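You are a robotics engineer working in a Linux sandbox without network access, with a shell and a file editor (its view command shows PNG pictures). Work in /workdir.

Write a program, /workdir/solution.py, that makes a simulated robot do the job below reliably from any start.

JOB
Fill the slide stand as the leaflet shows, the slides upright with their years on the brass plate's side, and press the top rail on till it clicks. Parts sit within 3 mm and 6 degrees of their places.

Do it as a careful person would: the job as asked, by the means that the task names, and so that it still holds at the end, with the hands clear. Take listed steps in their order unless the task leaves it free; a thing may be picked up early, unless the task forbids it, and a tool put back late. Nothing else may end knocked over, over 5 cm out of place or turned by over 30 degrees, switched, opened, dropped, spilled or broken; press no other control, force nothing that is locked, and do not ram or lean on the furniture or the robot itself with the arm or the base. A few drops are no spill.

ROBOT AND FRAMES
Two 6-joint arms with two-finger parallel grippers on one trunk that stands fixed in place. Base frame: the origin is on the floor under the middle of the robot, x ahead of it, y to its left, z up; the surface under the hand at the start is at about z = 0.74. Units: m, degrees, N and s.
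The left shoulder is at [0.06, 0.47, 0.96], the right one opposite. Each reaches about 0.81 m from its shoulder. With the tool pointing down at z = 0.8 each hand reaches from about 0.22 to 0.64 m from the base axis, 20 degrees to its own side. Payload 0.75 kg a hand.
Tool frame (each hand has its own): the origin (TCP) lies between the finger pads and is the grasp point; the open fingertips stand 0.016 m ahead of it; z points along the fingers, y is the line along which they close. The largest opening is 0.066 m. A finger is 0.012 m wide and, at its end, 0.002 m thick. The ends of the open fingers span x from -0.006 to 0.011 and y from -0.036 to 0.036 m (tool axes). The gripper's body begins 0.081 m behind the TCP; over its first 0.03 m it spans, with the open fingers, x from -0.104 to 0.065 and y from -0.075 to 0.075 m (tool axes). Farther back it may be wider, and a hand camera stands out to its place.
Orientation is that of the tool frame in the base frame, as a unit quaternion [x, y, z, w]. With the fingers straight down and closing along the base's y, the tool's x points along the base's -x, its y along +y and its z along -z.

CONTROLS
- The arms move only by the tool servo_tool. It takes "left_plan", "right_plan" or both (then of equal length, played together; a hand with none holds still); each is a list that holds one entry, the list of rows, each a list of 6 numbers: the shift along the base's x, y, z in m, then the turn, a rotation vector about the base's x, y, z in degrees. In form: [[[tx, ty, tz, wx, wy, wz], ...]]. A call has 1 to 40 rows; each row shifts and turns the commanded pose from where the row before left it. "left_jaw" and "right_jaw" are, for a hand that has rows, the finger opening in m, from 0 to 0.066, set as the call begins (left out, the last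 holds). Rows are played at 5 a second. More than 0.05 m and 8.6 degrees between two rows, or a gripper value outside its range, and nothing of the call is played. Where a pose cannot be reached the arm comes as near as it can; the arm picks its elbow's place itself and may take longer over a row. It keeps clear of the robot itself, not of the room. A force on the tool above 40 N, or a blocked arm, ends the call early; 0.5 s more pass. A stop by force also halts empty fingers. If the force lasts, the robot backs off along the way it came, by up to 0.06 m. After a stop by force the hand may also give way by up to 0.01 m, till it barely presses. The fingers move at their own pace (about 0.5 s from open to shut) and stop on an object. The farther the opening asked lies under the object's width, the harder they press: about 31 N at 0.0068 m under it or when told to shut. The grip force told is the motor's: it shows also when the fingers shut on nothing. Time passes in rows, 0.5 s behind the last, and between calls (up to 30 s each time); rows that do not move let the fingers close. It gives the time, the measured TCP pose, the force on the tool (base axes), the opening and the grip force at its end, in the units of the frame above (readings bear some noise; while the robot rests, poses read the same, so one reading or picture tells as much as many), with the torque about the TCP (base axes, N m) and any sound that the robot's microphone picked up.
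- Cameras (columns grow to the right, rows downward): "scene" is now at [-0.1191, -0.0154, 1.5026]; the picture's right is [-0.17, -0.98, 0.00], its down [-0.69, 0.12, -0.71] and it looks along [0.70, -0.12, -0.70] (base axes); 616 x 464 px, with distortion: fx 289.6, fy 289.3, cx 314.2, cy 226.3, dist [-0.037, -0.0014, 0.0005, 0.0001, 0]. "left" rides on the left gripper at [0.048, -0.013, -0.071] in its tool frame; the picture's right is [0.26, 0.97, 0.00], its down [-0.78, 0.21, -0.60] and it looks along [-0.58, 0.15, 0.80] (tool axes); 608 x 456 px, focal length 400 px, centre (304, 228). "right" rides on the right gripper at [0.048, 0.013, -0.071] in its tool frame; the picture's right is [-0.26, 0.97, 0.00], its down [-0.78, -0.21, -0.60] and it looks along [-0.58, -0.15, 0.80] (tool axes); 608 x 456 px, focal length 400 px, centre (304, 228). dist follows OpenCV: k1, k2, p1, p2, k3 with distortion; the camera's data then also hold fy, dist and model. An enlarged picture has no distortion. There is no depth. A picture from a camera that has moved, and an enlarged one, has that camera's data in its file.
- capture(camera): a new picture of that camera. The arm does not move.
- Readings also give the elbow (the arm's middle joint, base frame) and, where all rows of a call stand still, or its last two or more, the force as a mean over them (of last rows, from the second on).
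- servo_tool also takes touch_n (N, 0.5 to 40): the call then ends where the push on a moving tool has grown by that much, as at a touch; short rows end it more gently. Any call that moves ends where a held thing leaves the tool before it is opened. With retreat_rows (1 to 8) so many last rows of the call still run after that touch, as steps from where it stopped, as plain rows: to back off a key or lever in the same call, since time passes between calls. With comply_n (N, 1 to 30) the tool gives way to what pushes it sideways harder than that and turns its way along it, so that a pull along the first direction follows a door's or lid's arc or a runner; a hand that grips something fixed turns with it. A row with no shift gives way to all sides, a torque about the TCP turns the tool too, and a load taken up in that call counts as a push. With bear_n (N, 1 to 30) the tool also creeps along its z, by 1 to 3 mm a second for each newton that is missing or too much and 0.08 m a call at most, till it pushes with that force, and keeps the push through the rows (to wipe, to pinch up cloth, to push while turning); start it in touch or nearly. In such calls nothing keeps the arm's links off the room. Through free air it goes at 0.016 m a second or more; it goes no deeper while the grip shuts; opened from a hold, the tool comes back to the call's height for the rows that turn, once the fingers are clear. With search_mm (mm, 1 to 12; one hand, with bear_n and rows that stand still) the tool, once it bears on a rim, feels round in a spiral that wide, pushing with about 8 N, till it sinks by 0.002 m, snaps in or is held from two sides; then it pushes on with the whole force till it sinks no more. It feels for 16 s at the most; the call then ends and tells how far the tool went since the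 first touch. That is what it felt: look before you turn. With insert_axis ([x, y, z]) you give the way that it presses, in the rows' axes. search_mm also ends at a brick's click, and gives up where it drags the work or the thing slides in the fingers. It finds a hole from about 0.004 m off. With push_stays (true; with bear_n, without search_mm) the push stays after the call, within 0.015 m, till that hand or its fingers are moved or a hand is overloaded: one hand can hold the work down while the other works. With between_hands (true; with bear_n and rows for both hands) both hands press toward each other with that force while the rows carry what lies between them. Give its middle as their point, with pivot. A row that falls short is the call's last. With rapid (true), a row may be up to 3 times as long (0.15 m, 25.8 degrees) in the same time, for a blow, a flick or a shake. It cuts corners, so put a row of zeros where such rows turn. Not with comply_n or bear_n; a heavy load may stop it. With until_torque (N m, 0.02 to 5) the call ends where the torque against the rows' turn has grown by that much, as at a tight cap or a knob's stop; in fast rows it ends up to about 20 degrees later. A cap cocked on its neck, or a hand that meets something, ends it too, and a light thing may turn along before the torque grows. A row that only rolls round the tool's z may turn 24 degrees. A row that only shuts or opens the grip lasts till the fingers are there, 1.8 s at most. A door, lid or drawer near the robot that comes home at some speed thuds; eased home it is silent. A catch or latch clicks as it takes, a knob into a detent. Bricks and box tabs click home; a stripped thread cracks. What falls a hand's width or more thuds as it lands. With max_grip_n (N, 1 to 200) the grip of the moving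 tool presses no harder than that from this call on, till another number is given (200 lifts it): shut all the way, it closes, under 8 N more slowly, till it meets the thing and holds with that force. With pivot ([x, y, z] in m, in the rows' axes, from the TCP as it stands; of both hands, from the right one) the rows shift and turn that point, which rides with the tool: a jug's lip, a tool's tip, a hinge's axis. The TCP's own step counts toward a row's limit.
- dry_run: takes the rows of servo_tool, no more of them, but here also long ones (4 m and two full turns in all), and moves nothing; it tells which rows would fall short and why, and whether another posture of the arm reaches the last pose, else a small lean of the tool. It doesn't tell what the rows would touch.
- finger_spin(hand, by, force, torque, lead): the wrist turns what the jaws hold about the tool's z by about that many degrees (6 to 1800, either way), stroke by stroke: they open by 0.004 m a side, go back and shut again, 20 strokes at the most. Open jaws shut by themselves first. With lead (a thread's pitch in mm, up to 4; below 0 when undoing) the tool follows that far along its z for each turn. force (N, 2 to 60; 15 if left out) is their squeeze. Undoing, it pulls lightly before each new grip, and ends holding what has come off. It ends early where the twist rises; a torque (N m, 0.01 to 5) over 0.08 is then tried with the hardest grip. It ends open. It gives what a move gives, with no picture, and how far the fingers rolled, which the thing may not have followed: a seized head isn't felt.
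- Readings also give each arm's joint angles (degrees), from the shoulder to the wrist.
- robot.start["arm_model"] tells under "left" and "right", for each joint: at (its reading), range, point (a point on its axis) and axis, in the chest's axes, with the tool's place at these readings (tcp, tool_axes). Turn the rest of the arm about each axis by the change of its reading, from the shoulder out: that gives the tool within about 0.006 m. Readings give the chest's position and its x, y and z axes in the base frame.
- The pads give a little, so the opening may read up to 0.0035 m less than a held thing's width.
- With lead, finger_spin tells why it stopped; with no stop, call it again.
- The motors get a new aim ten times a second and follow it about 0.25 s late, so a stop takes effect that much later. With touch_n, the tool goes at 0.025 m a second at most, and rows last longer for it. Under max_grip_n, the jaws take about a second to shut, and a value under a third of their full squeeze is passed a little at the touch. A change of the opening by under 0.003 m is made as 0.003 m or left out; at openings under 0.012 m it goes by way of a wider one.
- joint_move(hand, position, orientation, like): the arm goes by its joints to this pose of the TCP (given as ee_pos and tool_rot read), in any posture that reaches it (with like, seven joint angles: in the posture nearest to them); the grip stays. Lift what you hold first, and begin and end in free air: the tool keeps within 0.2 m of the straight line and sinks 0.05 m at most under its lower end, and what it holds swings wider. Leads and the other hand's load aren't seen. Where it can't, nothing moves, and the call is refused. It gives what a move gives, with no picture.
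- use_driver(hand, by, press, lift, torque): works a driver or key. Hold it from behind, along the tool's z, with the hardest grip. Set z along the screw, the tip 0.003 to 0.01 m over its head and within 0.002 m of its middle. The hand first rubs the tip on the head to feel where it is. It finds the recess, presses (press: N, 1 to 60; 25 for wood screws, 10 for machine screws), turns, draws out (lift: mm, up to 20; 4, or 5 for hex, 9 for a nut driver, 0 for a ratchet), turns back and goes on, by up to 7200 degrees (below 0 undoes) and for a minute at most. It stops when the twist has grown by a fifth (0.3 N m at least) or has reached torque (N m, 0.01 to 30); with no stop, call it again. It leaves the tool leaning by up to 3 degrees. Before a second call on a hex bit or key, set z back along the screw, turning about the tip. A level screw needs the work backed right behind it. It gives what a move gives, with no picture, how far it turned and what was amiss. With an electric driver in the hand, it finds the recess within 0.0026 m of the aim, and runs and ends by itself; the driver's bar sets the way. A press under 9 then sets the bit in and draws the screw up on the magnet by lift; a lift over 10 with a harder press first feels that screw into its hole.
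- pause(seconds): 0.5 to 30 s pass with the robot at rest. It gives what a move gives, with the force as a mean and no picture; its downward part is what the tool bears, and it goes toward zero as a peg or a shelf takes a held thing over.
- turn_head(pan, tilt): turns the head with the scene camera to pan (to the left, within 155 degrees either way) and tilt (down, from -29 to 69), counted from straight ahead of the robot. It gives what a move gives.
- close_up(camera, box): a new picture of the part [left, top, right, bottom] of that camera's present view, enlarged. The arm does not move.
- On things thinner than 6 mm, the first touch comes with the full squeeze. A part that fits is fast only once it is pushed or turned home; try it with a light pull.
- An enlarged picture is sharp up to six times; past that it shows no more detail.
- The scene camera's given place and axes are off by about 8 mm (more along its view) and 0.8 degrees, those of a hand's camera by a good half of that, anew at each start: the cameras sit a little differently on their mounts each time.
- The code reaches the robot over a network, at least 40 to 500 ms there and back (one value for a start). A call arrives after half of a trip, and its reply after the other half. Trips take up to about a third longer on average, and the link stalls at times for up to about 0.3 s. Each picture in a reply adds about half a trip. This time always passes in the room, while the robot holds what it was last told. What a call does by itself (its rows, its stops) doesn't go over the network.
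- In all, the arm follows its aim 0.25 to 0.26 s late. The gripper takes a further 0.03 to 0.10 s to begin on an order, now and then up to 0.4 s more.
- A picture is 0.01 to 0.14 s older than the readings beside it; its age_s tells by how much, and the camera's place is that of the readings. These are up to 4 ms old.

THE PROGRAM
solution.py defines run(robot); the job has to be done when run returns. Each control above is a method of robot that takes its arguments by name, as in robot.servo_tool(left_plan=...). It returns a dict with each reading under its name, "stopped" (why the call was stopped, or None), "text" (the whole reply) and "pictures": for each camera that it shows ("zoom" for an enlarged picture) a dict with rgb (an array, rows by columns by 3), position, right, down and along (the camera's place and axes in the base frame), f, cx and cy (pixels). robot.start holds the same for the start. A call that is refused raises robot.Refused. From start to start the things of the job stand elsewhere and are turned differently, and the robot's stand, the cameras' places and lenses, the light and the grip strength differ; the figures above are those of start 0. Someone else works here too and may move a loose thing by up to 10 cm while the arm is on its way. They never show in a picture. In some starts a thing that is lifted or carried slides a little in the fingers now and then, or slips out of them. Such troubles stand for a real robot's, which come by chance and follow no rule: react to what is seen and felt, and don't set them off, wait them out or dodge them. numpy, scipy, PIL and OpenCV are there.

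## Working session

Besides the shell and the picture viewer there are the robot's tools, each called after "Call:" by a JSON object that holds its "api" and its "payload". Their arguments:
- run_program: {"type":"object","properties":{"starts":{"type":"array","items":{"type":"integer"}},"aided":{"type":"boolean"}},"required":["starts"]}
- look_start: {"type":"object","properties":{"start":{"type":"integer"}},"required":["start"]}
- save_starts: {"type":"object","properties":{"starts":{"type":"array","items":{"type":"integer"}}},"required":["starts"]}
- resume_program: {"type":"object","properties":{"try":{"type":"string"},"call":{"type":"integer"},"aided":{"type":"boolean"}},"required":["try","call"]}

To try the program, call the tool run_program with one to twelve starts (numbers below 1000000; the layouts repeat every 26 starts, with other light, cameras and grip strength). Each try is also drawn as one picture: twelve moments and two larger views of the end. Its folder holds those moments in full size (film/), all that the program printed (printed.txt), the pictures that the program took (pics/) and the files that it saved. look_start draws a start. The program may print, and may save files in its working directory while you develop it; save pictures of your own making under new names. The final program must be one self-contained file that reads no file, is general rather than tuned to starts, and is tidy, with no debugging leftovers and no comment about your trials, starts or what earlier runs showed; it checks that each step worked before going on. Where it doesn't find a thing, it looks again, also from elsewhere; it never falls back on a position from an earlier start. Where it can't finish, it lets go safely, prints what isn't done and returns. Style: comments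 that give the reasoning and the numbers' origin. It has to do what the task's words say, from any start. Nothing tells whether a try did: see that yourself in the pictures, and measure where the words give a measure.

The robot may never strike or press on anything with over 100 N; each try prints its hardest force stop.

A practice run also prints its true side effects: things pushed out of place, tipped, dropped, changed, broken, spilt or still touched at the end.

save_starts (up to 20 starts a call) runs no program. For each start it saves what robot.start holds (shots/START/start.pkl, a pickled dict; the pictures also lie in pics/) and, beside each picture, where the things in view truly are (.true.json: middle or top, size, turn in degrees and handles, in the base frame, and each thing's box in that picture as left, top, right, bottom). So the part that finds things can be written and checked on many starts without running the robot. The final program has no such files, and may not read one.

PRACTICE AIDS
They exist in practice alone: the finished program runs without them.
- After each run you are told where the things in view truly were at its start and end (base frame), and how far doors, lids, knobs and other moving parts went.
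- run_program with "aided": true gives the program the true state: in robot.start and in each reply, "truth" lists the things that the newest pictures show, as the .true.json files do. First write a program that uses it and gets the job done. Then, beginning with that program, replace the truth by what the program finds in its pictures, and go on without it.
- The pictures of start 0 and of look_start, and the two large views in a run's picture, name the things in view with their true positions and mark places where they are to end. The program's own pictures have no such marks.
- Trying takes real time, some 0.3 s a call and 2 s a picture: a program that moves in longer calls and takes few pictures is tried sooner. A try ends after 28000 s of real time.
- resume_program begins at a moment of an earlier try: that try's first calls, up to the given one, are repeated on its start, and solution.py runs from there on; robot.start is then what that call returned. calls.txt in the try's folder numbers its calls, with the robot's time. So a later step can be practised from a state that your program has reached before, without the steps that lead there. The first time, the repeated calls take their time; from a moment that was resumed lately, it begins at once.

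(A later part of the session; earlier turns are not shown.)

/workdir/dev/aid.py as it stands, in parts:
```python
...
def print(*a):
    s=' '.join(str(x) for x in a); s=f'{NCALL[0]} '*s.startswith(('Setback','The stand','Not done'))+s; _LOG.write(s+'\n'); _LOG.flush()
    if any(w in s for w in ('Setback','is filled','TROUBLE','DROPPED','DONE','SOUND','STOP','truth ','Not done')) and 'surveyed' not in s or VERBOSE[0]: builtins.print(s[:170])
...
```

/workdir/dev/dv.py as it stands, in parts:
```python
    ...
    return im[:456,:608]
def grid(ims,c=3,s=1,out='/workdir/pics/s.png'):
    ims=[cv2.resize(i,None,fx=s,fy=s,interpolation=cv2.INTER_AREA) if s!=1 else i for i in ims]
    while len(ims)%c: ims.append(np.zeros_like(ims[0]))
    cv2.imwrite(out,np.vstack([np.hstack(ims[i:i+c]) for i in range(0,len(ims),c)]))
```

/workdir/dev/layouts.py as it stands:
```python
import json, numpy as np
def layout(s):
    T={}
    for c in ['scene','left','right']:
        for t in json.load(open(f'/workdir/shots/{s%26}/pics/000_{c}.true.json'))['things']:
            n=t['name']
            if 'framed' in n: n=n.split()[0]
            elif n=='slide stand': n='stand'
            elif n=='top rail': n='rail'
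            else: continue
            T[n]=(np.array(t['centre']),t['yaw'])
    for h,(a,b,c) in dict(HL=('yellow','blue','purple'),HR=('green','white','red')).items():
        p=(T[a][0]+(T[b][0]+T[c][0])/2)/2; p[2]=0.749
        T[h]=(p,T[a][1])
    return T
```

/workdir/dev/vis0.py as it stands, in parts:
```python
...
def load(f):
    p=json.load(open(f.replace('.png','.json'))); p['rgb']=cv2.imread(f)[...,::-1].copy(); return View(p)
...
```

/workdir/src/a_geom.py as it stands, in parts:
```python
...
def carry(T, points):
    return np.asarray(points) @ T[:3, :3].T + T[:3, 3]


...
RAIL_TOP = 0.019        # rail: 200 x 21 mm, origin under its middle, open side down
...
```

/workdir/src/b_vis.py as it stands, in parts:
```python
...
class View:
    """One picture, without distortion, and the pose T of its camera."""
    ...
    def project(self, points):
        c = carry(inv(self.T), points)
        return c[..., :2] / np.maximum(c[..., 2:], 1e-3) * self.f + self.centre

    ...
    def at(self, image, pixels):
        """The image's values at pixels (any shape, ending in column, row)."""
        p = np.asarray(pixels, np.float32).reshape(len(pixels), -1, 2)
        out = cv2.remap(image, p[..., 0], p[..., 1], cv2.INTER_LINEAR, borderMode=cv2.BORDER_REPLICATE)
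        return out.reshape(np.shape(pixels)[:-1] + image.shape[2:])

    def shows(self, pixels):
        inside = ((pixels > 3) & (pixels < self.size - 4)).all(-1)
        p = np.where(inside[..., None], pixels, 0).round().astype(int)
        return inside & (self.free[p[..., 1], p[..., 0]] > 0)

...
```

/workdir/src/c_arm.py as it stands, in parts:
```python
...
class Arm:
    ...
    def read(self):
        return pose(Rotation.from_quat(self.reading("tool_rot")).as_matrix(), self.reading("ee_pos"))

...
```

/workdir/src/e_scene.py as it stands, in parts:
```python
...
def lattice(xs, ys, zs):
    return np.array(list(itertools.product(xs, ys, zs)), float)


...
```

```bash
cd /workdir; ls runs | tail -20; ls runs/027_start13 | head -30; grep -n "out of reach\|stopped" runs/027_start13/texts.txt | head -20; cat runs/027_start13/log.txt | tail -40 | cut -c1-220
```

```text
023_start118
023_start119
023_start120
023_start121
023_start122
023_start123
023_start124
023_start125
023_start126
023_start127
023_start128
024_start5
025_start5
026_start5
027_start126
027_start13
027_start14
027_start21
027_start24
027_start5
calls.txt
film
film.png
log.txt
ov_000.png
ov_001.png
ov_002.png
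ov_003.png
ov_004.png
ov_005.png
ov_006.png
ov_007.png
ov_008.png
ov_009.png
ov_010.png
ov_011.png
ov_012.png
ov_013.png
ov_014.png
ov_015.png
ov_016.png
ov_017.png
ov_018.png
ov_019.png
ov_020.png
ov_021.png
ov_022.png
ov_023.png
ov_024.png
ov_025.png
2486:left hand out of reach, approached as far as the arm can: row 9 (row 9: the arm would meet the robot's body; short by 0.004 m and 0.0 degrees)
2533:left hand out of reach, approached as far as the arm can: row 1 (row 1: the arm would meet the robot's body; short by 0.005 m and 0.0 degrees)
2580:left hand out of reach, approached as far as the arm can: row 1 (row 1: the arm would meet the robot's body; short by 0.007 m and 1.0 degrees)
2627:left hand out of reach, approached as far as the arm can: row 1 (row 1: the arm would meet the robot's body; short by 0.006 m and 1.0 degrees)
2650:left hand out of reach, approached as far as the arm can: row 1 (row 1: the arm would meet the robot's body; short by 0.006 m and 1.0 degrees)
 64 ov13 survey holder 0.89/195 [-1.1 -4.2  0.6  0.4 -0.1  2.1]
 65 ov14 survey holder 0.74/171 [ 1.9 -4.   0.5 -0.1 -0.1  9. ]
 66 ov15 survey rail 0.94/101 [ 1.7 -4.   2.  -0.2 -0.2  0.3]
 66 surveyed stand [0.48  0.015] -39 holder [ 0.42  -0.243] -114 holder [0.595 0.281] -93 rail [0.376 0.28 ] 112 | truth stand [0.481 0.009] -39 rail [0.376 0.272] 112
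 68 ov16 locate rail 0.90/50 [-6.1  0.7 -7.7  0.   0.9  0. ]
 70 ov17 locate rail 0.80/98 [-1.5  0.1 -1.6 -0.   1.5  0.1]
 78 felt 3.648
   truth left width 0.016 96 [0.74, 0.763]
81 tipping t 128.8 true [0.3603 0.2727 0.7754] read-cmd [ 4.  -3.2  6.5 -0.6 -0.7  0.3] F [2.4, -2.3, 2.7] w 0.016 32.4
86 tipping t 135.1 true [0.3627 0.2706 0.7667] read-cmd [ 2.6 -0.1  3.9  0.2 -1.   0.1] F [-1.6, 2.0, 2.1] w 0.016 32.9
87 tipping t 136.6 true [0.3636 0.2708 0.768 ] read-cmd [ 3.5  0.1  5.2  0.2 -1.   0.1] F [-0.4, 0.6, 0.7] w 0.0205 0.2
88 tipping t 139.8 true [0.3256 0.2593 0.7682] read-cmd [13.8  2.   9.9 -0.2 -1.7  0.7] F [6.2, 1.3, 8.1] w 0.0198 0.0
 93 ov18 survey stand 0.99/420 [-1.3  0.4 -0.8 -0.  -0.1  1. ]
 94 ov19 survey holder 0.89/195 [-1.1 -4.2  0.6  0.4 -0.1  2.1]
 95 ov20 survey holder 0.75/171 [ 2.  -3.9  0.6 -0.1 -0.1  9. ]
 96 ov21 survey rail 0.95/103 [ 3.4 -2.9  4.   0.  -0.1 -1.9]
 96 surveyed stand [0.48  0.015] -39 holder [ 0.42  -0.243] -114 holder [0.595 0.28 ] -93 rail [0.344 0.274] 110 | truth stand [0.481 0.009] -39 rail [0.344 0.266] 110
 96 shove rail left x 0.003 z-axis [ 0.  0. -1.] y-axis [0. 1. 0.] 3/3 [0.3439 0.2736] 110 -> [0.3589 0.2736] 125
 98 ov22 locate rail 0.96/50 [-0.7  0.5  2.9  0.  -0.1 -0.1]
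100 ov23 locate rail 0.93/60 [-1.2 -0.5 -0.3  0.  -0.2  0. ]
110 felt -1.311
113 dragged [0.36  0.272] 125
119 ov24 survey stand 0.99/420 [-1.3  0.4 -0.7 -0.  -0.1  1. ]
120 ov25 survey holder 0.89/195 [-1.1 -4.1  0.6  0.4 -0.1  2.1]
121 ov26 survey holder 0.74/171 [ 2.  -4.   0.6 -0.1 -0.1  9. ]
122 ov27 survey rail 0.97/103 [ 0.8 -4.4  2.8  0.  -0.1  1.3]
122 surveyed stand [0.48  0.015] -39 holder [ 0.42  -0.243] -114 holder [0.595 0.281] -93 rail [0.361 0.272] 125 | truth stand [0.481 0.009] -39 rail [0.361 0.265] 125
124 ov28 locate rail 0.96/50 [-0.3  0.2  0.9 -0.  -0.3  0.1]
126 ov29 locate rail 0.95/62 [-0.6  0.2 -0.4  0.  -0.3 -0.1]
135 felt -1.272
   truth left width 0.0201 180 [0.74, 0.76]
139 tipping t 234.2 true [0.3491 0.2682 0.7786] read-cmd [ 1.6  3.   5.6 -0.5 -0.8  1.1] F [-2.8, 7.5, 6.9] w 0.0201 33.1
145 tipping t 241.8 true [0.3498 0.2667 0.7648] read-cmd [ 1.3  0.6  2.8  0.4 -0.6  0.3] F [0.5, -2.2, -0.2] w 0.0205 33.3
146 tipping t 243.3 true [0.3518 0.2672 0.7668] read-cmd [ 3.3  1.1  4.9  1.5  0.2 -0.9] F [3.0, -1.7, 4.7] w 0.0258 1.9
147 Setback: the left arm fell short of its aim.
149 Setback: the left arm fell short of its aim.
151 Setback: the left arm fell short of its aim.
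153 Setback: the left arm fell short of its aim.
154 Setback: the left arm fell short of its aim.
DONE
```

```bash
cd /workdir; cat dev/slips.py; grep -l "slipped" runs/*/log.txt runs/*/printed.txt 2>/dev/null; grep -n -B6 -A3 "slipped" runs/023_start126/log.txt | cut -c1-200
```

```text
import glob,re,sys
for f in sorted(glob.glob(f'/workdir/runs/{sys.argv[1]}*/log.txt')):
    out=[]
    for l in open(f):
        m=re.search(r'held (\w+) ([\d.]+)/(\d+) \[(.*)\]',l)
        if m:
            d=[float(x) for x in m.group(4).split()]
            if max(map(abs,d[:3]))>1.9 or max(map(abs,d[3:]))>3.5: out.append(f"{l.split()[0]}:{m.group(1)}{d}")
    print(f.split('/')[-2],*out)
runs/022_start116/log.txt
runs/023_start126/log.txt
runs/022_start116/printed.txt
runs/023_start126/printed.txt
125-192 ov91 seated purple 0.93/56 [-0.   0.1  0.2  0.1 -0.1  0.1]
126-192 cap right (array([0.003, 0.   , 0.02 ]), array([ 0.,  0., -1.]))
127-195 ov92 locate rail 1.00/77 [ 3.7  1.3 -3.1 -0.1 -1.8  0.1]
128-197 ov93 locate rail 0.58/98 [ 2.6  2.5  3.  -0.1 -1.2 -0.3]
129-205 felt 1.731
130-   STOP 209 stopped in row 5 (right hand): the held thing left the tool; the commanded pose is now the measured one
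131:209 Setback: the rail slipped out of the fingers.
132-214 ov94 survey stand 0.89/623 [ 12.8 -12.6 -16.5   0.8  -0.   -2.1]
133-215 ov95 survey holder 0.81/143 [  0.6 -14.7 -10.8   0.9  -0.8  -0.1]
134-216 ov96 survey holder 1.00/141 [  0.4 -15.  -13.7   1.6  -0.3   1.8]
--
136-217 surveyed stand [ 0.405 -0.116] -146 holder [0.581 0.229] -84 holder [ 0.599 -0.364] -106 rail [0.345 0.054] 63 | truth stand [ 0.389 -0.125] -147 rail [0.332 0.047] 62
137-217 cap right (array([0.001, 0.   , 0.02 ]), array([ 0.17,  0.  , -0.98]))
138-219 ov98 locate rail 1.00/63 [-1.9 -1.4 -4.3 -0.  -0.3  0.6]
139-221 ov99 locate rail 1.00/79 [-0.4  0.3  1.6 -0.   0.9  0.1]
140-228 felt 4.525
141-   STOP 232 stopped in row 6 (right hand): the held thing left the tool; the commanded pose is now the measured one
142:232 Setback: the rail slipped out of the fingers.
143-237 ov100 survey stand 0.89/623 [ 12.8 -12.6 -16.7   0.8  -0.1  -2.1]
144-238 ov101 survey holder 0.80/143 [  0.6 -14.7 -10.7   0.9  -0.8  -0.1]
145-239 ov102 survey holder 0.99/141 [  0.4 -15.1 -13.8   1.6  -0.3   1.8]
--
196-327 surveyed stand [ 0.405 -0.116] -146 holder [0.581 0.229] -84 holder [ 0.599 -0.364] -106 rail [0.384 0.047] -115 | truth stand [ 0.389 -0.125] -147 rail [0.36  0.034] 65
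197-327 cap right (array([-0.001,  0.   ,  0.02 ]), array([-0.17,  0.  , -0.98]))
198-330 ov149 locate rail 0.83/69 [-1.4 -6.8 -1.3 -0.  -2.6 -1. ]
199-332 ov150 locate rail 0.80/85 [-0.7 -3.8 -1.6 -0.  -1.2 -0.4]
200-340 felt 3.167
201-   STOP 344 stopped in row 5 (right hand): the held thing left the tool; the commanded pose is now the measured one
202:344 Setback: the rail slipped out of the fingers.
203-349 ov151 survey stand 0.88/623 [ 12.8 -12.6 -16.6   0.8  -0.1  -2.1]
204-350 ov152 survey holder 0.82/143 [  0.6 -14.6 -10.6   0.9  -0.9  -0.1]
205-351 ov153 survey holder 0.99/141 [  0.4 -15.2 -13.9   1.6  -0.3   1.8]
```

```bash
cd /workdir; ls runs; grep -h "heard" runs/02[23]_*/texts.txt | sort | uniq -c | sort -rn | head
```

```text
002_start1
004_start0
004_start8
005_start3
006_start3
007_start12
008_start10
008_start9
009_start10
010_start13
010_start4
011_start0
011_start1
011_start12
011_start14
011_start17
011_start2
011_start21
011_start23
011_start3
011_start5
011_start7
011_start9
012_start12
012_start13
012_start21
012_start7
013_start12
014_start12
015_start12
016_start12
017_start12
018_start101
018_start102
018_start103
018_start104
018_start105
018_start106
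018_start12
018_start21
019_start106
019_start107
019_start108
019_start109
019_start110
019_start111
019_start112
019_start21
020_start111
021_start108
021_start111
022_start109
022_start111
022_start112
022_start113
022_start114
022_start115
022_start116
022_start21
023_start117
023_start118
023_start119
023_start120
023_start121
023_start122
023_start123
023_start124
023_start125
023_start126
023_start127
023_start128
024_start5
025_start5
026_start5
027_start126
027_start13
027_start14
027_start21
027_start24
027_start5
     23 heard: thud
     18 heard: snap
```

```bash
cd /workdir; python3 dev/slips.py 022; python3 dev/slips.py 023; python3 dev/slips.py 019;  python3 dev/slips.py 018; grep -n -B8 -A12 "slipped" runs/022_start116/log.txt | cut -c1-200; grep -h "rail \[" runs/02[23]*/log.txt | grep -v surveyed | head -0; awk '/^--- 20[6-9] /{p=1} /^--- 210 /{p=0} p' runs/023_start126/texts.txt | grep -v "^left\|elbow\|chest\|head" | cut -c1-200
```

```text
022_start109 74:red[-2.0, 0.8, 0.3, -1.3, 0.0, -0.7] 111:yellow[2.1, -0.1, 0.8, 0.1, -0.1, 0.1]
022_start111 78:red[-2.3, 0.7, 0.3, -0.6, -0.2, 0.1] 103:yellow[0.0, -0.3, 3.6, 0.5, -0.3, -0.1] 117:blue[2.2, 0.9, 0.4, -0.3, -0.4, -0.2]
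022_start112 75:red[-2.0, 1.0, -0.1, -0.9, 0.0, -0.3] 97:yellow[-0.3, 0.1, -4.0, -0.1, 0.2, -0.1] 116:blue[0.4, 0.1, -9.4, -0.5, 0.1, 0.3] 157:white[-0.2, 2.1, -0.3, -2.0, -0.7, -1.2]
022_start113 104:yellow[0.0, 0.6, -2.5, 0.1, -0.1, 0.3] 127:blue[0.0, 0.9, -6.4, 0.2, 0.2, 0.5] 182:purple[-0.3, 0.5, -3.5, -0.6, 0.0, 0.7]
022_start114
022_start115
022_start116 53:red[1.2, 0.9, -4.9, -0.4, -0.1, -0.6] 91:blue[-0.5, 1.2, -5.1, 0.2, 0.2, 0.3] 110:green[1.7, 0.2, -3.1, -0.1, -0.1, -0.2] 128:white[0.1, -0.1, -2.9, 0.0, 0.0, -0.1] 147:purple[-2.3, 1.0, -4.7, -0.5, -0.0, 0.4]
022_start21 95:red[-0.6, 0.7, -2.6, -0.4, -0.0, 0.0] 175:white[-0.0, 1.5, -3.7, 1.9, -0.1, 1.2]
023_start117 114:white[-2.7, -0.2, -0.4, -0.0, 0.3, 0.1]
023_start118 172:blue[2.2, 0.5, -6.1, -0.8, 0.2, 0.2]
023_start119
023_start120 37:red[1.2, -0.0, -6.8, -0.4, -0.4, -0.0] 59:yellow[1.0, -0.3, -2.8, 1.5, -0.1, -0.3] 121:white[0.1, -0.3, -2.9, 0.1, 0.1, 0.1] 140:purple[1.6, 1.1, -5.7, 0.2, -0.0, 0.3]
023_start121 82:red[-0.0, 0.1, -5.2, 0.8, 0.1, 0.1]
023_start122
023_start123
023_start124 62:red[-1.1, 0.6, -5.1, 0.1, 0.2, 0.2] 82:yellow[2.2, 1.3, 1.2, 0.4, -0.4, -0.1] 111:blue[0.0, 0.1, -3.6, -0.1, -0.3, -0.3] 173:purple[-0.2, -0.7, -6.0, 0.1, 0.1, 0.1]
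023_start125 146:white[-2.4, 0.0, -0.1, 0.3, 0.7, 0.3]
023_start126 122:blue[1.1, -0.3, -3.7, -0.8, -0.1, -0.0]
023_start127
023_start128 63:red[-0.8, 2.6, -9.9, 1.6, 0.0, 0.2] 123:green[0.2, 1.2, -5.2, 0.1, 0.1, -0.0]
019_start106 80:yellow[-0.1, -0.1, 0.1, 3.6, 0.0, -0.5] 137:white[-0.6, 2.0, -0.2, 0.6, 0.0, -0.7]
019_start107 59:red[-1.0, 0.9, -5.6, -0.2, 0.0, 0.3] 101:blue[-0.4, 0.0, -3.0, 0.4, -0.1, -0.5] 120:green[0.5, 0.4, -4.6, 0.0, -0.1, -0.2] 132:green[0.1, 4.2, -8.1, 4.3, -0.1, -0.0] 162:white[0.1, 1.0, -9.0, -10.0, 0.7, 0.4] 165:white[-0.3, 0.5, 1.1, 6.6, -0.4, -0.7] 167:white[0.0, -0.4, 1.3, 3.9, 0.1, 0.2]
019_start108
019_start109 204:purple[-1.2, 0.2, -2.5, 0.4, -0.1, -0.1]
019_start110
019_start111 149:green[-1.2, -0.7, -3.3, 0.2, -0.1, -0.1]
019_start112 167:blue[0.4, -0.3, -5.6, 2.0, 0.1, 0.4] 181:green[1.0, -0.0, -6.1, 0.4, 0.2, -0.3] 198:white[2.0, -0.2, 0.2, 0.1, -0.9, -0.6] 216:purple[1.5, 0.7, -4.9, 0.7, -0.6, 0.2]
019_start21 101:blue[-0.1, 0.3, -3.7, 0.1, 0.0, 0.1] 120:green[-0.9, 0.1, -6.5, 0.5, 0.3, 0.0] 139:white[-2.3, 1.6, -16.3, -1.5, 0.4, 0.2] 174:white[-0.1, 3.2, -4.7, 5.3, -0.1, 0.8] 190:white[-0.0, 0.3, 0.9, 4.4, -1.3, -2.0]
018_start101
018_start102
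018_start103 46:red[2.0, 0.1, 0.1, 0.0, -0.0, 0.1] 66:yellow[2.0, -0.2, -0.9, 3.0, -0.0, -0.0] 111:green[-0.4, -0.0, -3.8, 0.3, -0.0, -0.2] 152:purple[1.3, -0.0, -4.2, 0.2, -0.2, -0.2]
018_start104 78:red[-2.0, -0.4, 0.5, -0.2, 0.1, -0.1]
018_start105
018_start106 57:red[-0.7, 2.5, 0.7, 1.3, 0.3, -0.2] 159:white[-0.1, 1.9, -0.9, -4.2, 0.9, 2.8] 169:white[0.3, -0.9, 2.2, 7.2, 0.9, -1.0]
018_start12
018_start21 36:red[-2.7, -0.2, -0.2, 2.8, 0.7, 0.1] 84:blue[0.0, -0.6, -2.6, -3.1, 0.2, -0.0] 101:green[1.3, 0.2, -4.6, 3.2, -5.3, -3.4] 104:green[1.8, 1.3, -0.5, -2.4, 4.7, 3.0] 121:white[-0.6, -1.2, -8.0, 9.6, 1.8, 1.3]
128-196 ov92 survey holder 0.92/193 [-0.5 -1.3  0.1 -0.2 -0.1 -2.6]
129-197 ov93 survey rail 0.96/114 [ 5.2 -8.1 -0.9  0.2 -0.5  0.7]
130-197 surveyed stand [0.307 0.012] 98 holder [0.569 0.242] -119 holder [ 0.611 -0.222] -71 rail [ 0.542 -0.015] 77 | truth stand [0.302 0.003] 97 rail [ 0.537 -0.026] 76
131-197 cap right (array([-0.003,  0.   ,  0.02 ]), array([ 0.5 ,  0.  , -0.87]))
132-199 ov94 locate rail 1.00/60 [ 1.  -0.8 -0.9 -0.  -0.4  0.2]
133-202 ov95 locate rail 0.97/77 [ 0.4 -0.3 -1.  -0.  -0.3  0.1]
134-206 felt 0.087
135-   STOP 210 stopped in row 1 (right hand): the held thing left the tool; the commanded pose is now the measured one
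136:210 Setback: the rail slipped out of the fingers.
137-215 ov96 survey stand 0.73/844 [ 1.6 -4.7  0.4 -0.5 -0.   1.7]
138-216 ov97 survey holder 0.93/196 [ 0.6  1.   1.2 -0.1 -0.3  0.7]
139-217 ov98 survey holder 0.89/193 [-0.5 -1.3  0.1 -0.2 -0.1 -2.6]
140-218 ov99 survey rail 0.85/104 [ 3.9 -6.8 -1.2  0.1 -0.1  1.6]
141-218 surveyed stand [0.307 0.012] 98 holder [0.569 0.242] -119 holder [ 0.611 -0.222] -71 rail [ 0.54  -0.017] -106 | truth stand [0.302 0.003] 97 rail [ 0.535 -0.027] 73
142-218 cap right (array([ 0.003, -0.   ,  0.02 ]), array([-0.5 ,  0.  , -0.87]))
143-220 ov100 locate rail 1.00/62 [ 0.1  0.1  1.3  0.  -0.1  0.2]
144-223 ov101 locate rail 0.37/52 [ -0.4 -10.9  11.1  -0.    3.6   1.8]
145-223 Setback: the rail is not where it was.
146-228 ov102 survey stand 0.73/844 [ 1.6 -4.7  0.5 -0.5 -0.   1.7]
147-229 ov103 survey holder 0.93/196 [ 0.7  1.   1.1 -0.1 -0.3  0.7]
148-230 ov104 survey holder 0.90/193 [-0.5 -1.3  0.1 -0.2 -0.1 -2.6]
--- 206 servo_tool {'right_plan': 3}
time_s: 393.8
right_ee_pos: [0.3055, 0.0101, 0.7579]
right_tool_rot: [-0.525, 0.85, 0.011, 0.028]
right_force: [5.3, 9.8, -7.6]
right_wrist_torque: [0.29, -0.02, -0.03]
right_width: 0.0661
right_finger_force: 0.0
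right_joint angles: [63.1, 49.9, 0.0, 70.2, -0.7, 56.5, 0.1]
right joints allow a turn about the tool's z of: [170.0, -170.0]
--- 207 servo_tool {'right_plan': 3, 'right_jaw': 0.0}
time_s: 395.5
right_ee_pos: [0.3044, 0.0105, 0.7591]
right_tool_rot: [-0.525, 0.85, 0.012, 0.028]
right_force: [8.2, 16.9, -1.5]
right_mean force: [7.43, 14.05, -3.17]
right_wrist_torque: [-0.34, 0.05, 0.05]
right_width: 0.0202
right_finger_force: 32.6
right_joint angles: [63.2, 49.7, 0.0, 70.3, -0.6, 56.5, 0.1]
right joints allow a turn about the tool's z of: [170.0, -170.0]
--- 208 servo_tool {'right_plan': 4}
time_s: 397.1
right_ee_pos: [0.3039, 0.0093, 0.7757]
right_tool_rot: [-0.524, 0.851, 0.009, 0.026]
right_force: [0.8, 0.0, -8.3]
right_wrist_torque: [0.23, -0.04, -0.05]
right_width: 0.0202
right_finger_force: 32.8
right_joint angles: [63.3, 48.0, 0.0, 70.2, -0.8, 58.9, 0.3]
right joints allow a turn about the tool's z of: [170.0, -170.0]
--- 209 servo_tool {'right_plan': 14}
time_s: 399.4
right_ee_pos: [0.3061, 0.0139, 0.8904]
right_tool_rot: [-0.523, 0.852, 0.012, 0.031]
right_force: [3.6, 6.7, 2.2]
right_wrist_torque: [-0.3, 0.02, 0.01]
right_width: 0.0
right_finger_force: 23.9
right_joint angles: [63.3, 39.5, 0.0, 62.9, -0.7, 73.9, 0.3]
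right joints allow a turn about the tool's z of: [170.0, -170.0]
stopped in row 5 (right hand): the held thing left the tool; the commanded pose is now the measured one
```

```bash
cd /workdir/dev; cat dv.py; cat > t27.py <<'E'
exec(open('dv.py').read())
import glob
ims=[]
for f in sorted(glob.glob('/workdir/runs/02[5-7]*/rv_*.pkl')):
    d=pickle.load(open(f,'rb'))
    if d['tag']!='top': continue
    t=d['truth']['tilt']
    if 60<t<120: continue
    v=View.__new__(View); v.T=d['camT']; v.f=d['f']; v.centre=d['centre']; v.light=d['light'].astype(np.float32); v.free=d['free']; v.size=np.array(v.light.shape[::-1])
    ys=np.linspace(-0.014,0.014,15); xs=np.linspace(-0.09,0.09,60)
    prof=[]
    for y in ys:
        px=v.project(carry(d['T'],lattice(xs,[y],[RAIL_TOP]))); s=v.shows(px)
        prof.append(np.median(v.at(v.light,px)[s]) if s.any() else np.nan)
    print(f.split('/')[-2][4:],t,np.round(prof,1))
    im=cv2.resize(d['rgb'],None,fx=.5,fy=.5)[...,::-1].copy(); cv2.putText(im,f'{f.split("/")[-2][9:]} {t}',(3,14),0,.5,(0,0,255)); ims.append(im)
while len(ims)%5: ims.append(ims[0]*0)
cv2.imwrite('/workdir/pics/s.png',np.vstack([np.hstack(ims[i:i+5]) for i in range(0,len(ims),5)]))
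E
python3 t27.py
```

```text
import json,glob,pickle,time,sys
for _f in sorted(glob.glob('/workdir/src/[a-y]_*.py')): exec(compile(open(_f).read(),_f,'exec'))
from layouts import layout
np.set_printoptions(precision=4,suppress=True,linewidth=170)
def pic(f):
    p=json.load(open(f.replace('.png','.json'))); p['rgb']=cv2.imread(f)[...,::-1].copy(); return p
def rp(run,i): return pic(glob.glob(f'/workdir/runs/{run}*/pics/{i:03d}_*.png')[0])
def start(s): return pickle.load(open(f'/workdir/shots/{s}/start.pkl','rb'))
def mmdeg(d): return np.r_[d[:3]*1e3,np.degrees(d[3:])].round(2)
def overlay(v,things,others=(),gain=1.3):
    im=(255*(v.rgb/255.)**(1/gain)).astype(np.uint8)[...,::-1].copy()
    P,N,S=outline(v,things,others,step=3.0); U=v.project(P)
    for u in U[v.shows(U)].round().astype(int): im[u[1],u[0]]=(0,255,0)
    return im[:456,:608]
def grid(ims,c=3,s=1,out='/workdir/pics/s.png'):
    ims=[cv2.resize(i,None,fx=s,fy=s,interpolation=cv2.INTER_AREA) if s!=1 else i for i in ims]
    while len(ims)%c: ims.append(np.zeros_like(ims[0]))
    cv2.imwrite(out,np.vstack([np.hstack(ims[i:i+c]) for i in range(0,len(ims),c)]))
start5 180 [4.8 4.4 3.2 3.3 3.6 3.7 3.8 3.8 3.7 3.7 3.6 3.6 4.  4.5 4.6]
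start5 180 [5.  4.9 4.4 3.2 3.1 3.6 3.7 3.8 3.8 3.8 3.7 3.6 4.  4.6 4.7]
start5 180 [4.9 4.9 4.3 3.2 3.  3.6 3.6 3.7 3.8 3.7 3.7 3.5 4.  4.5 4.6]
start5 1 [5.  5.  4.5 4.  4.  4.  4.  4.  4.  4.  4.  4.  4.  4.6 4.4]
start5 180 [5.  4.9 4.4 3.3 3.2 3.7 3.8 3.9 3.9 3.8 3.8 3.5 4.  4.5 4.6]
start5 180 [4.8 4.7 3.5 3.3 3.5 3.7 3.7 3.8 3.8 3.7 3.7 3.4 4.  4.5 4.5]
start5 179 [4.8 4.7 3.5 3.2 3.5 3.7 3.7 3.8 3.8 3.7 3.6 3.3 4.  4.4 4.5]
start5 0 [4.9 4.8 4.3 3.9 3.9 3.9 3.9 3.9 3.9 3.9 3.9 3.9 3.9 4.5 4.5]
start126 180 [5.2 5.2 5.1 4.7 3.5 3.6 4.6 4.7 4.7 4.7 4.7 4.7 3.4 4.9 5. ]
start126 180 [5.1 5.  4.8 4.3 3.6 3.8 4.3 4.3 4.3 4.4 4.4 4.3 3.2 4.6 5. ]
start126 180 [5.1 5.1 5.1 4.6 3.5 3.6 4.4 4.5 4.5 4.5 4.5 4.5 3.3 4.7 5. ]
start126 0 [4.9 4.7 4.  4.  4.  4.  4.  4.  4.  4.  4.  4.  4.2 4.5 4.8]
start13 180 [4.9 4.8 4.2 3.2 3.6 3.7 3.8 3.8 3.7 3.7 3.4 3.3 4.3 4.7 4.8]
start13 0 [4.9 4.8 4.4 4.1 4.1 4.1 4.1 4.1 4.1 4.1 4.1 4.1 4.2 4.7 4.8]
start14 180 [4.7 4.7 4.4 3.2 3.2 4.1 4.2 4.1 4.2 4.2 4.1 3.3 3.3 4.2 4.3]
start14 180 [4.7 4.6 4.2 3.4 3.3 4.  4.  4.  4.1 4.1 4.  3.3 3.1 4.2 4.4]
start14 180 [4.7 4.6 4.2 3.4 3.3 4.  4.  4.1 4.1 4.1 4.  3.2 3.3 4.3 4.5]
start14 0 [4.9 4.8 4.2 4.4 4.4 4.3 4.3 4.3 4.3 4.3 4.3 4.2 3.9 4.3 4.4]
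start24 180 [4.9 4.8 4.4 3.5 3.5 3.9 3.9 4.  4.  4.  3.9 3.8 3.5 4.4 4.5]
start24 180 [4.9 4.7 3.9 3.6 4.  4.  4.1 4.1 4.1 4.  3.9 3.5 4.4 4.7 4.8]
start24 1 [4.9 4.8 4.4 4.1 4.1 4.1 4.1 4.1 4.1 4.1 4.1 4.1 4.2 4.4 4.5]
start5 179 [4.9 4.8 4.3 3.2 3.1 3.6 3.7 3.8 3.8 3.8 3.7 3.5 3.9 4.4 4.4]
start5 180 [4.9 4.8 4.3 3.3 3.2 3.7 3.7 3.8 3.8 3.8 3.7 3.4 3.9 4.4 4.4]
start5 180 [4.9 4.9 4.3 3.3 3.2 3.7 3.8 3.8 3.8 3.8 3.7 3.5 4.  4.4 4.5]
start5 0 [5.  4.9 4.5 4.  4.  4.  4.  4.  4.  4.  4.  4.  4.  4.6 4.4]
```

View /workdir/pics/s.png

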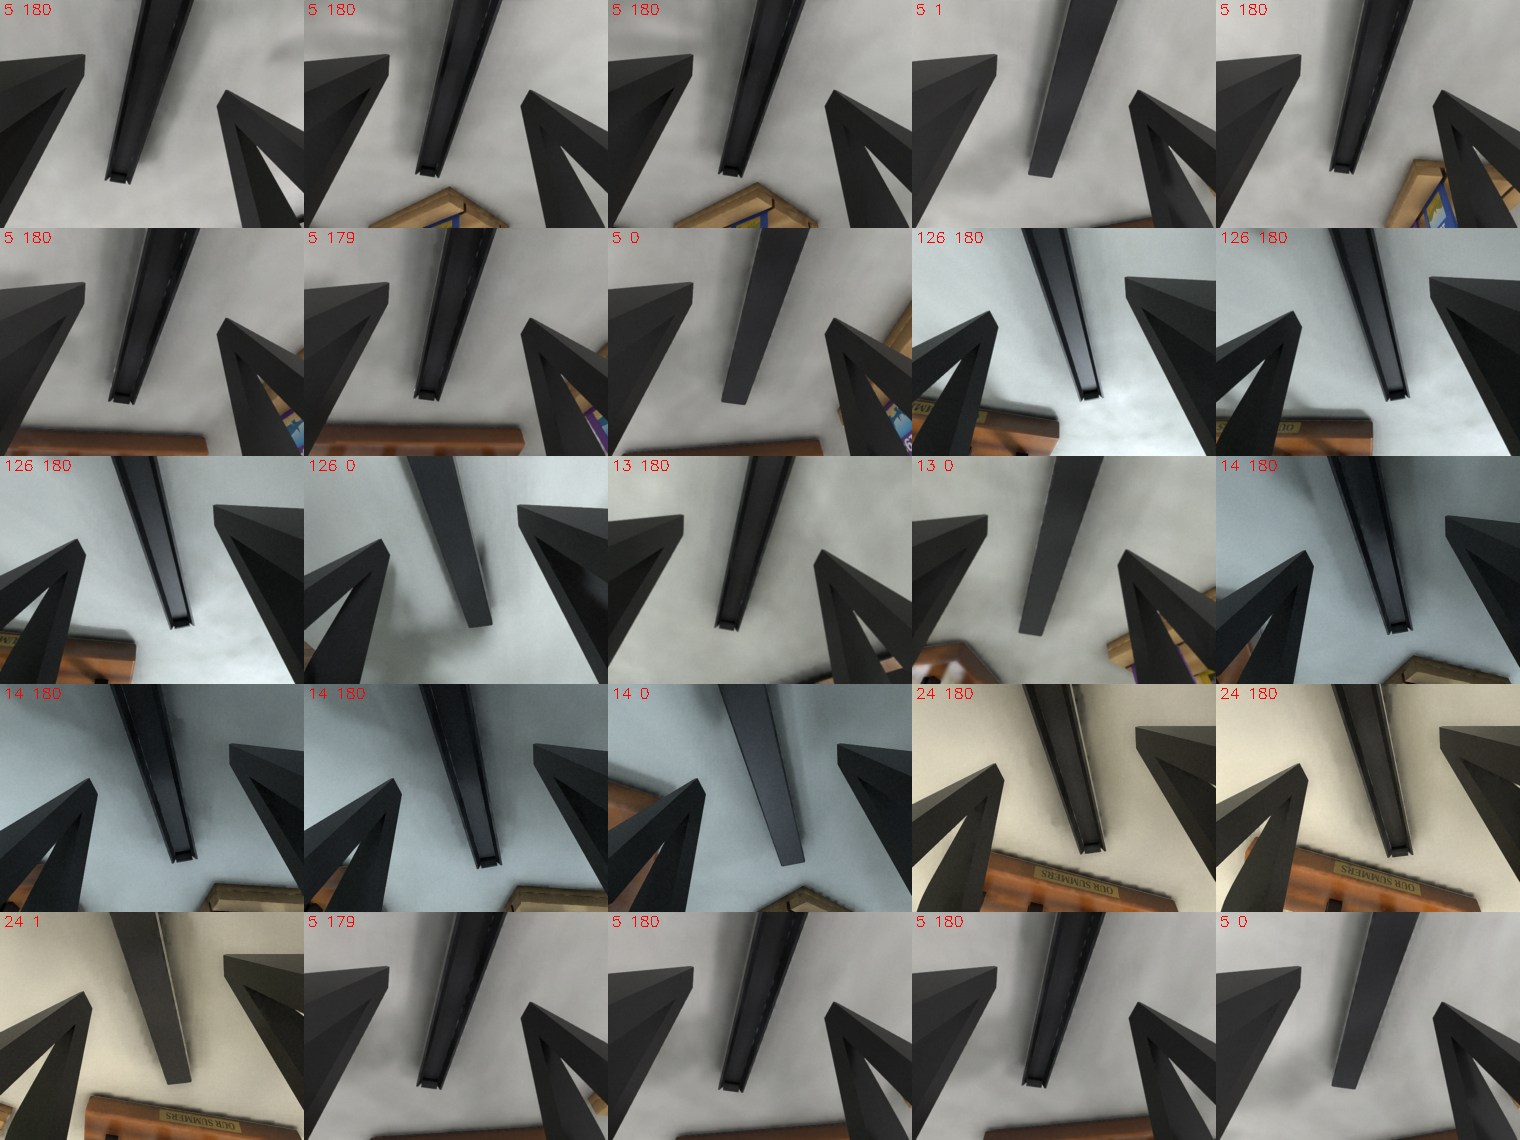

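```bash
cd /workdir/dev; cat > t27.py <<'E'
exec(open('dv.py').read())
import glob
out={}
for f in sorted(glob.glob('/workdir/runs/02[5-9]*/rv_*.pkl')+glob.glob('/workdir/runs/03*/rv_*.pkl')):
    d=pickle.load(open(f,'rb'))
    if d['tag']!='top': continue
    t=d['truth']['tilt']
    v=View.__new__(View); v.T=d['camT']; v.f=d['f']; v.centre=d['centre']; v.light=d['light'].astype(np.float32); v.free=d['free']; v.size=np.array(v.light.shape[::-1])
    ys=np.linspace(-0.012,0.012,49); xs=np.linspace(-0.085,0.085,60)
    px=v.project(carry(d['T'],lattice(xs,ys,[RAIL_TOP]).reshape(60,49,3)))
    L=v.at(v.light,px)[v.shows(px).all(1)]
    p=np.median(L,0); mid=np.median(p[18:31])
    out.setdefault(round(t/90),[]).append((round(float(mid-p[:24].min()),2),round(float(mid-p[25:].min()),2),len(L)))
for k in out: print(k,out[k])
E
python3 t27.py
```

```text
2 [(0.78, 0.19, 39), (0.7, 0.22, 40), (0.69, 0.24, 40), (0.65, 0.37, 39), (0.46, 0.38, 41), (0.54, 0.42, 40), (1.21, 1.33, 40), (0.81, 1.25, 40), (1.03, 1.3, 40), (0.56, 0.45, 40), (1.05, 1.23, 41), (0.79, 1.07, 41), (0.8, 1.07, 43), (0.57, 0.57, 40), (0.49, 0.55, 40), (0.7, 0.34, 40), (0.62, 0.37, 41), (0.57, 0.36, 40)]
0 [(0.02, 0.01, 42), (0.03, 0.01, 41), (0.01, 0.01, 41), (0.02, -0.0, 42), (0.27, 0.47, 42), (0.03, 0.01, 40), (0.01, 0.01, 42)]
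1 [(0.03, 0.06, 40), (0.1, -0.01, 41), (0.74, 0.51, 39), (0.12, 0.01, 42), (0.55, 0.35, 42), (0.04, 0.11, 39), (0.13, 0.0, 39), (0.15, 0.01, 41)]
```

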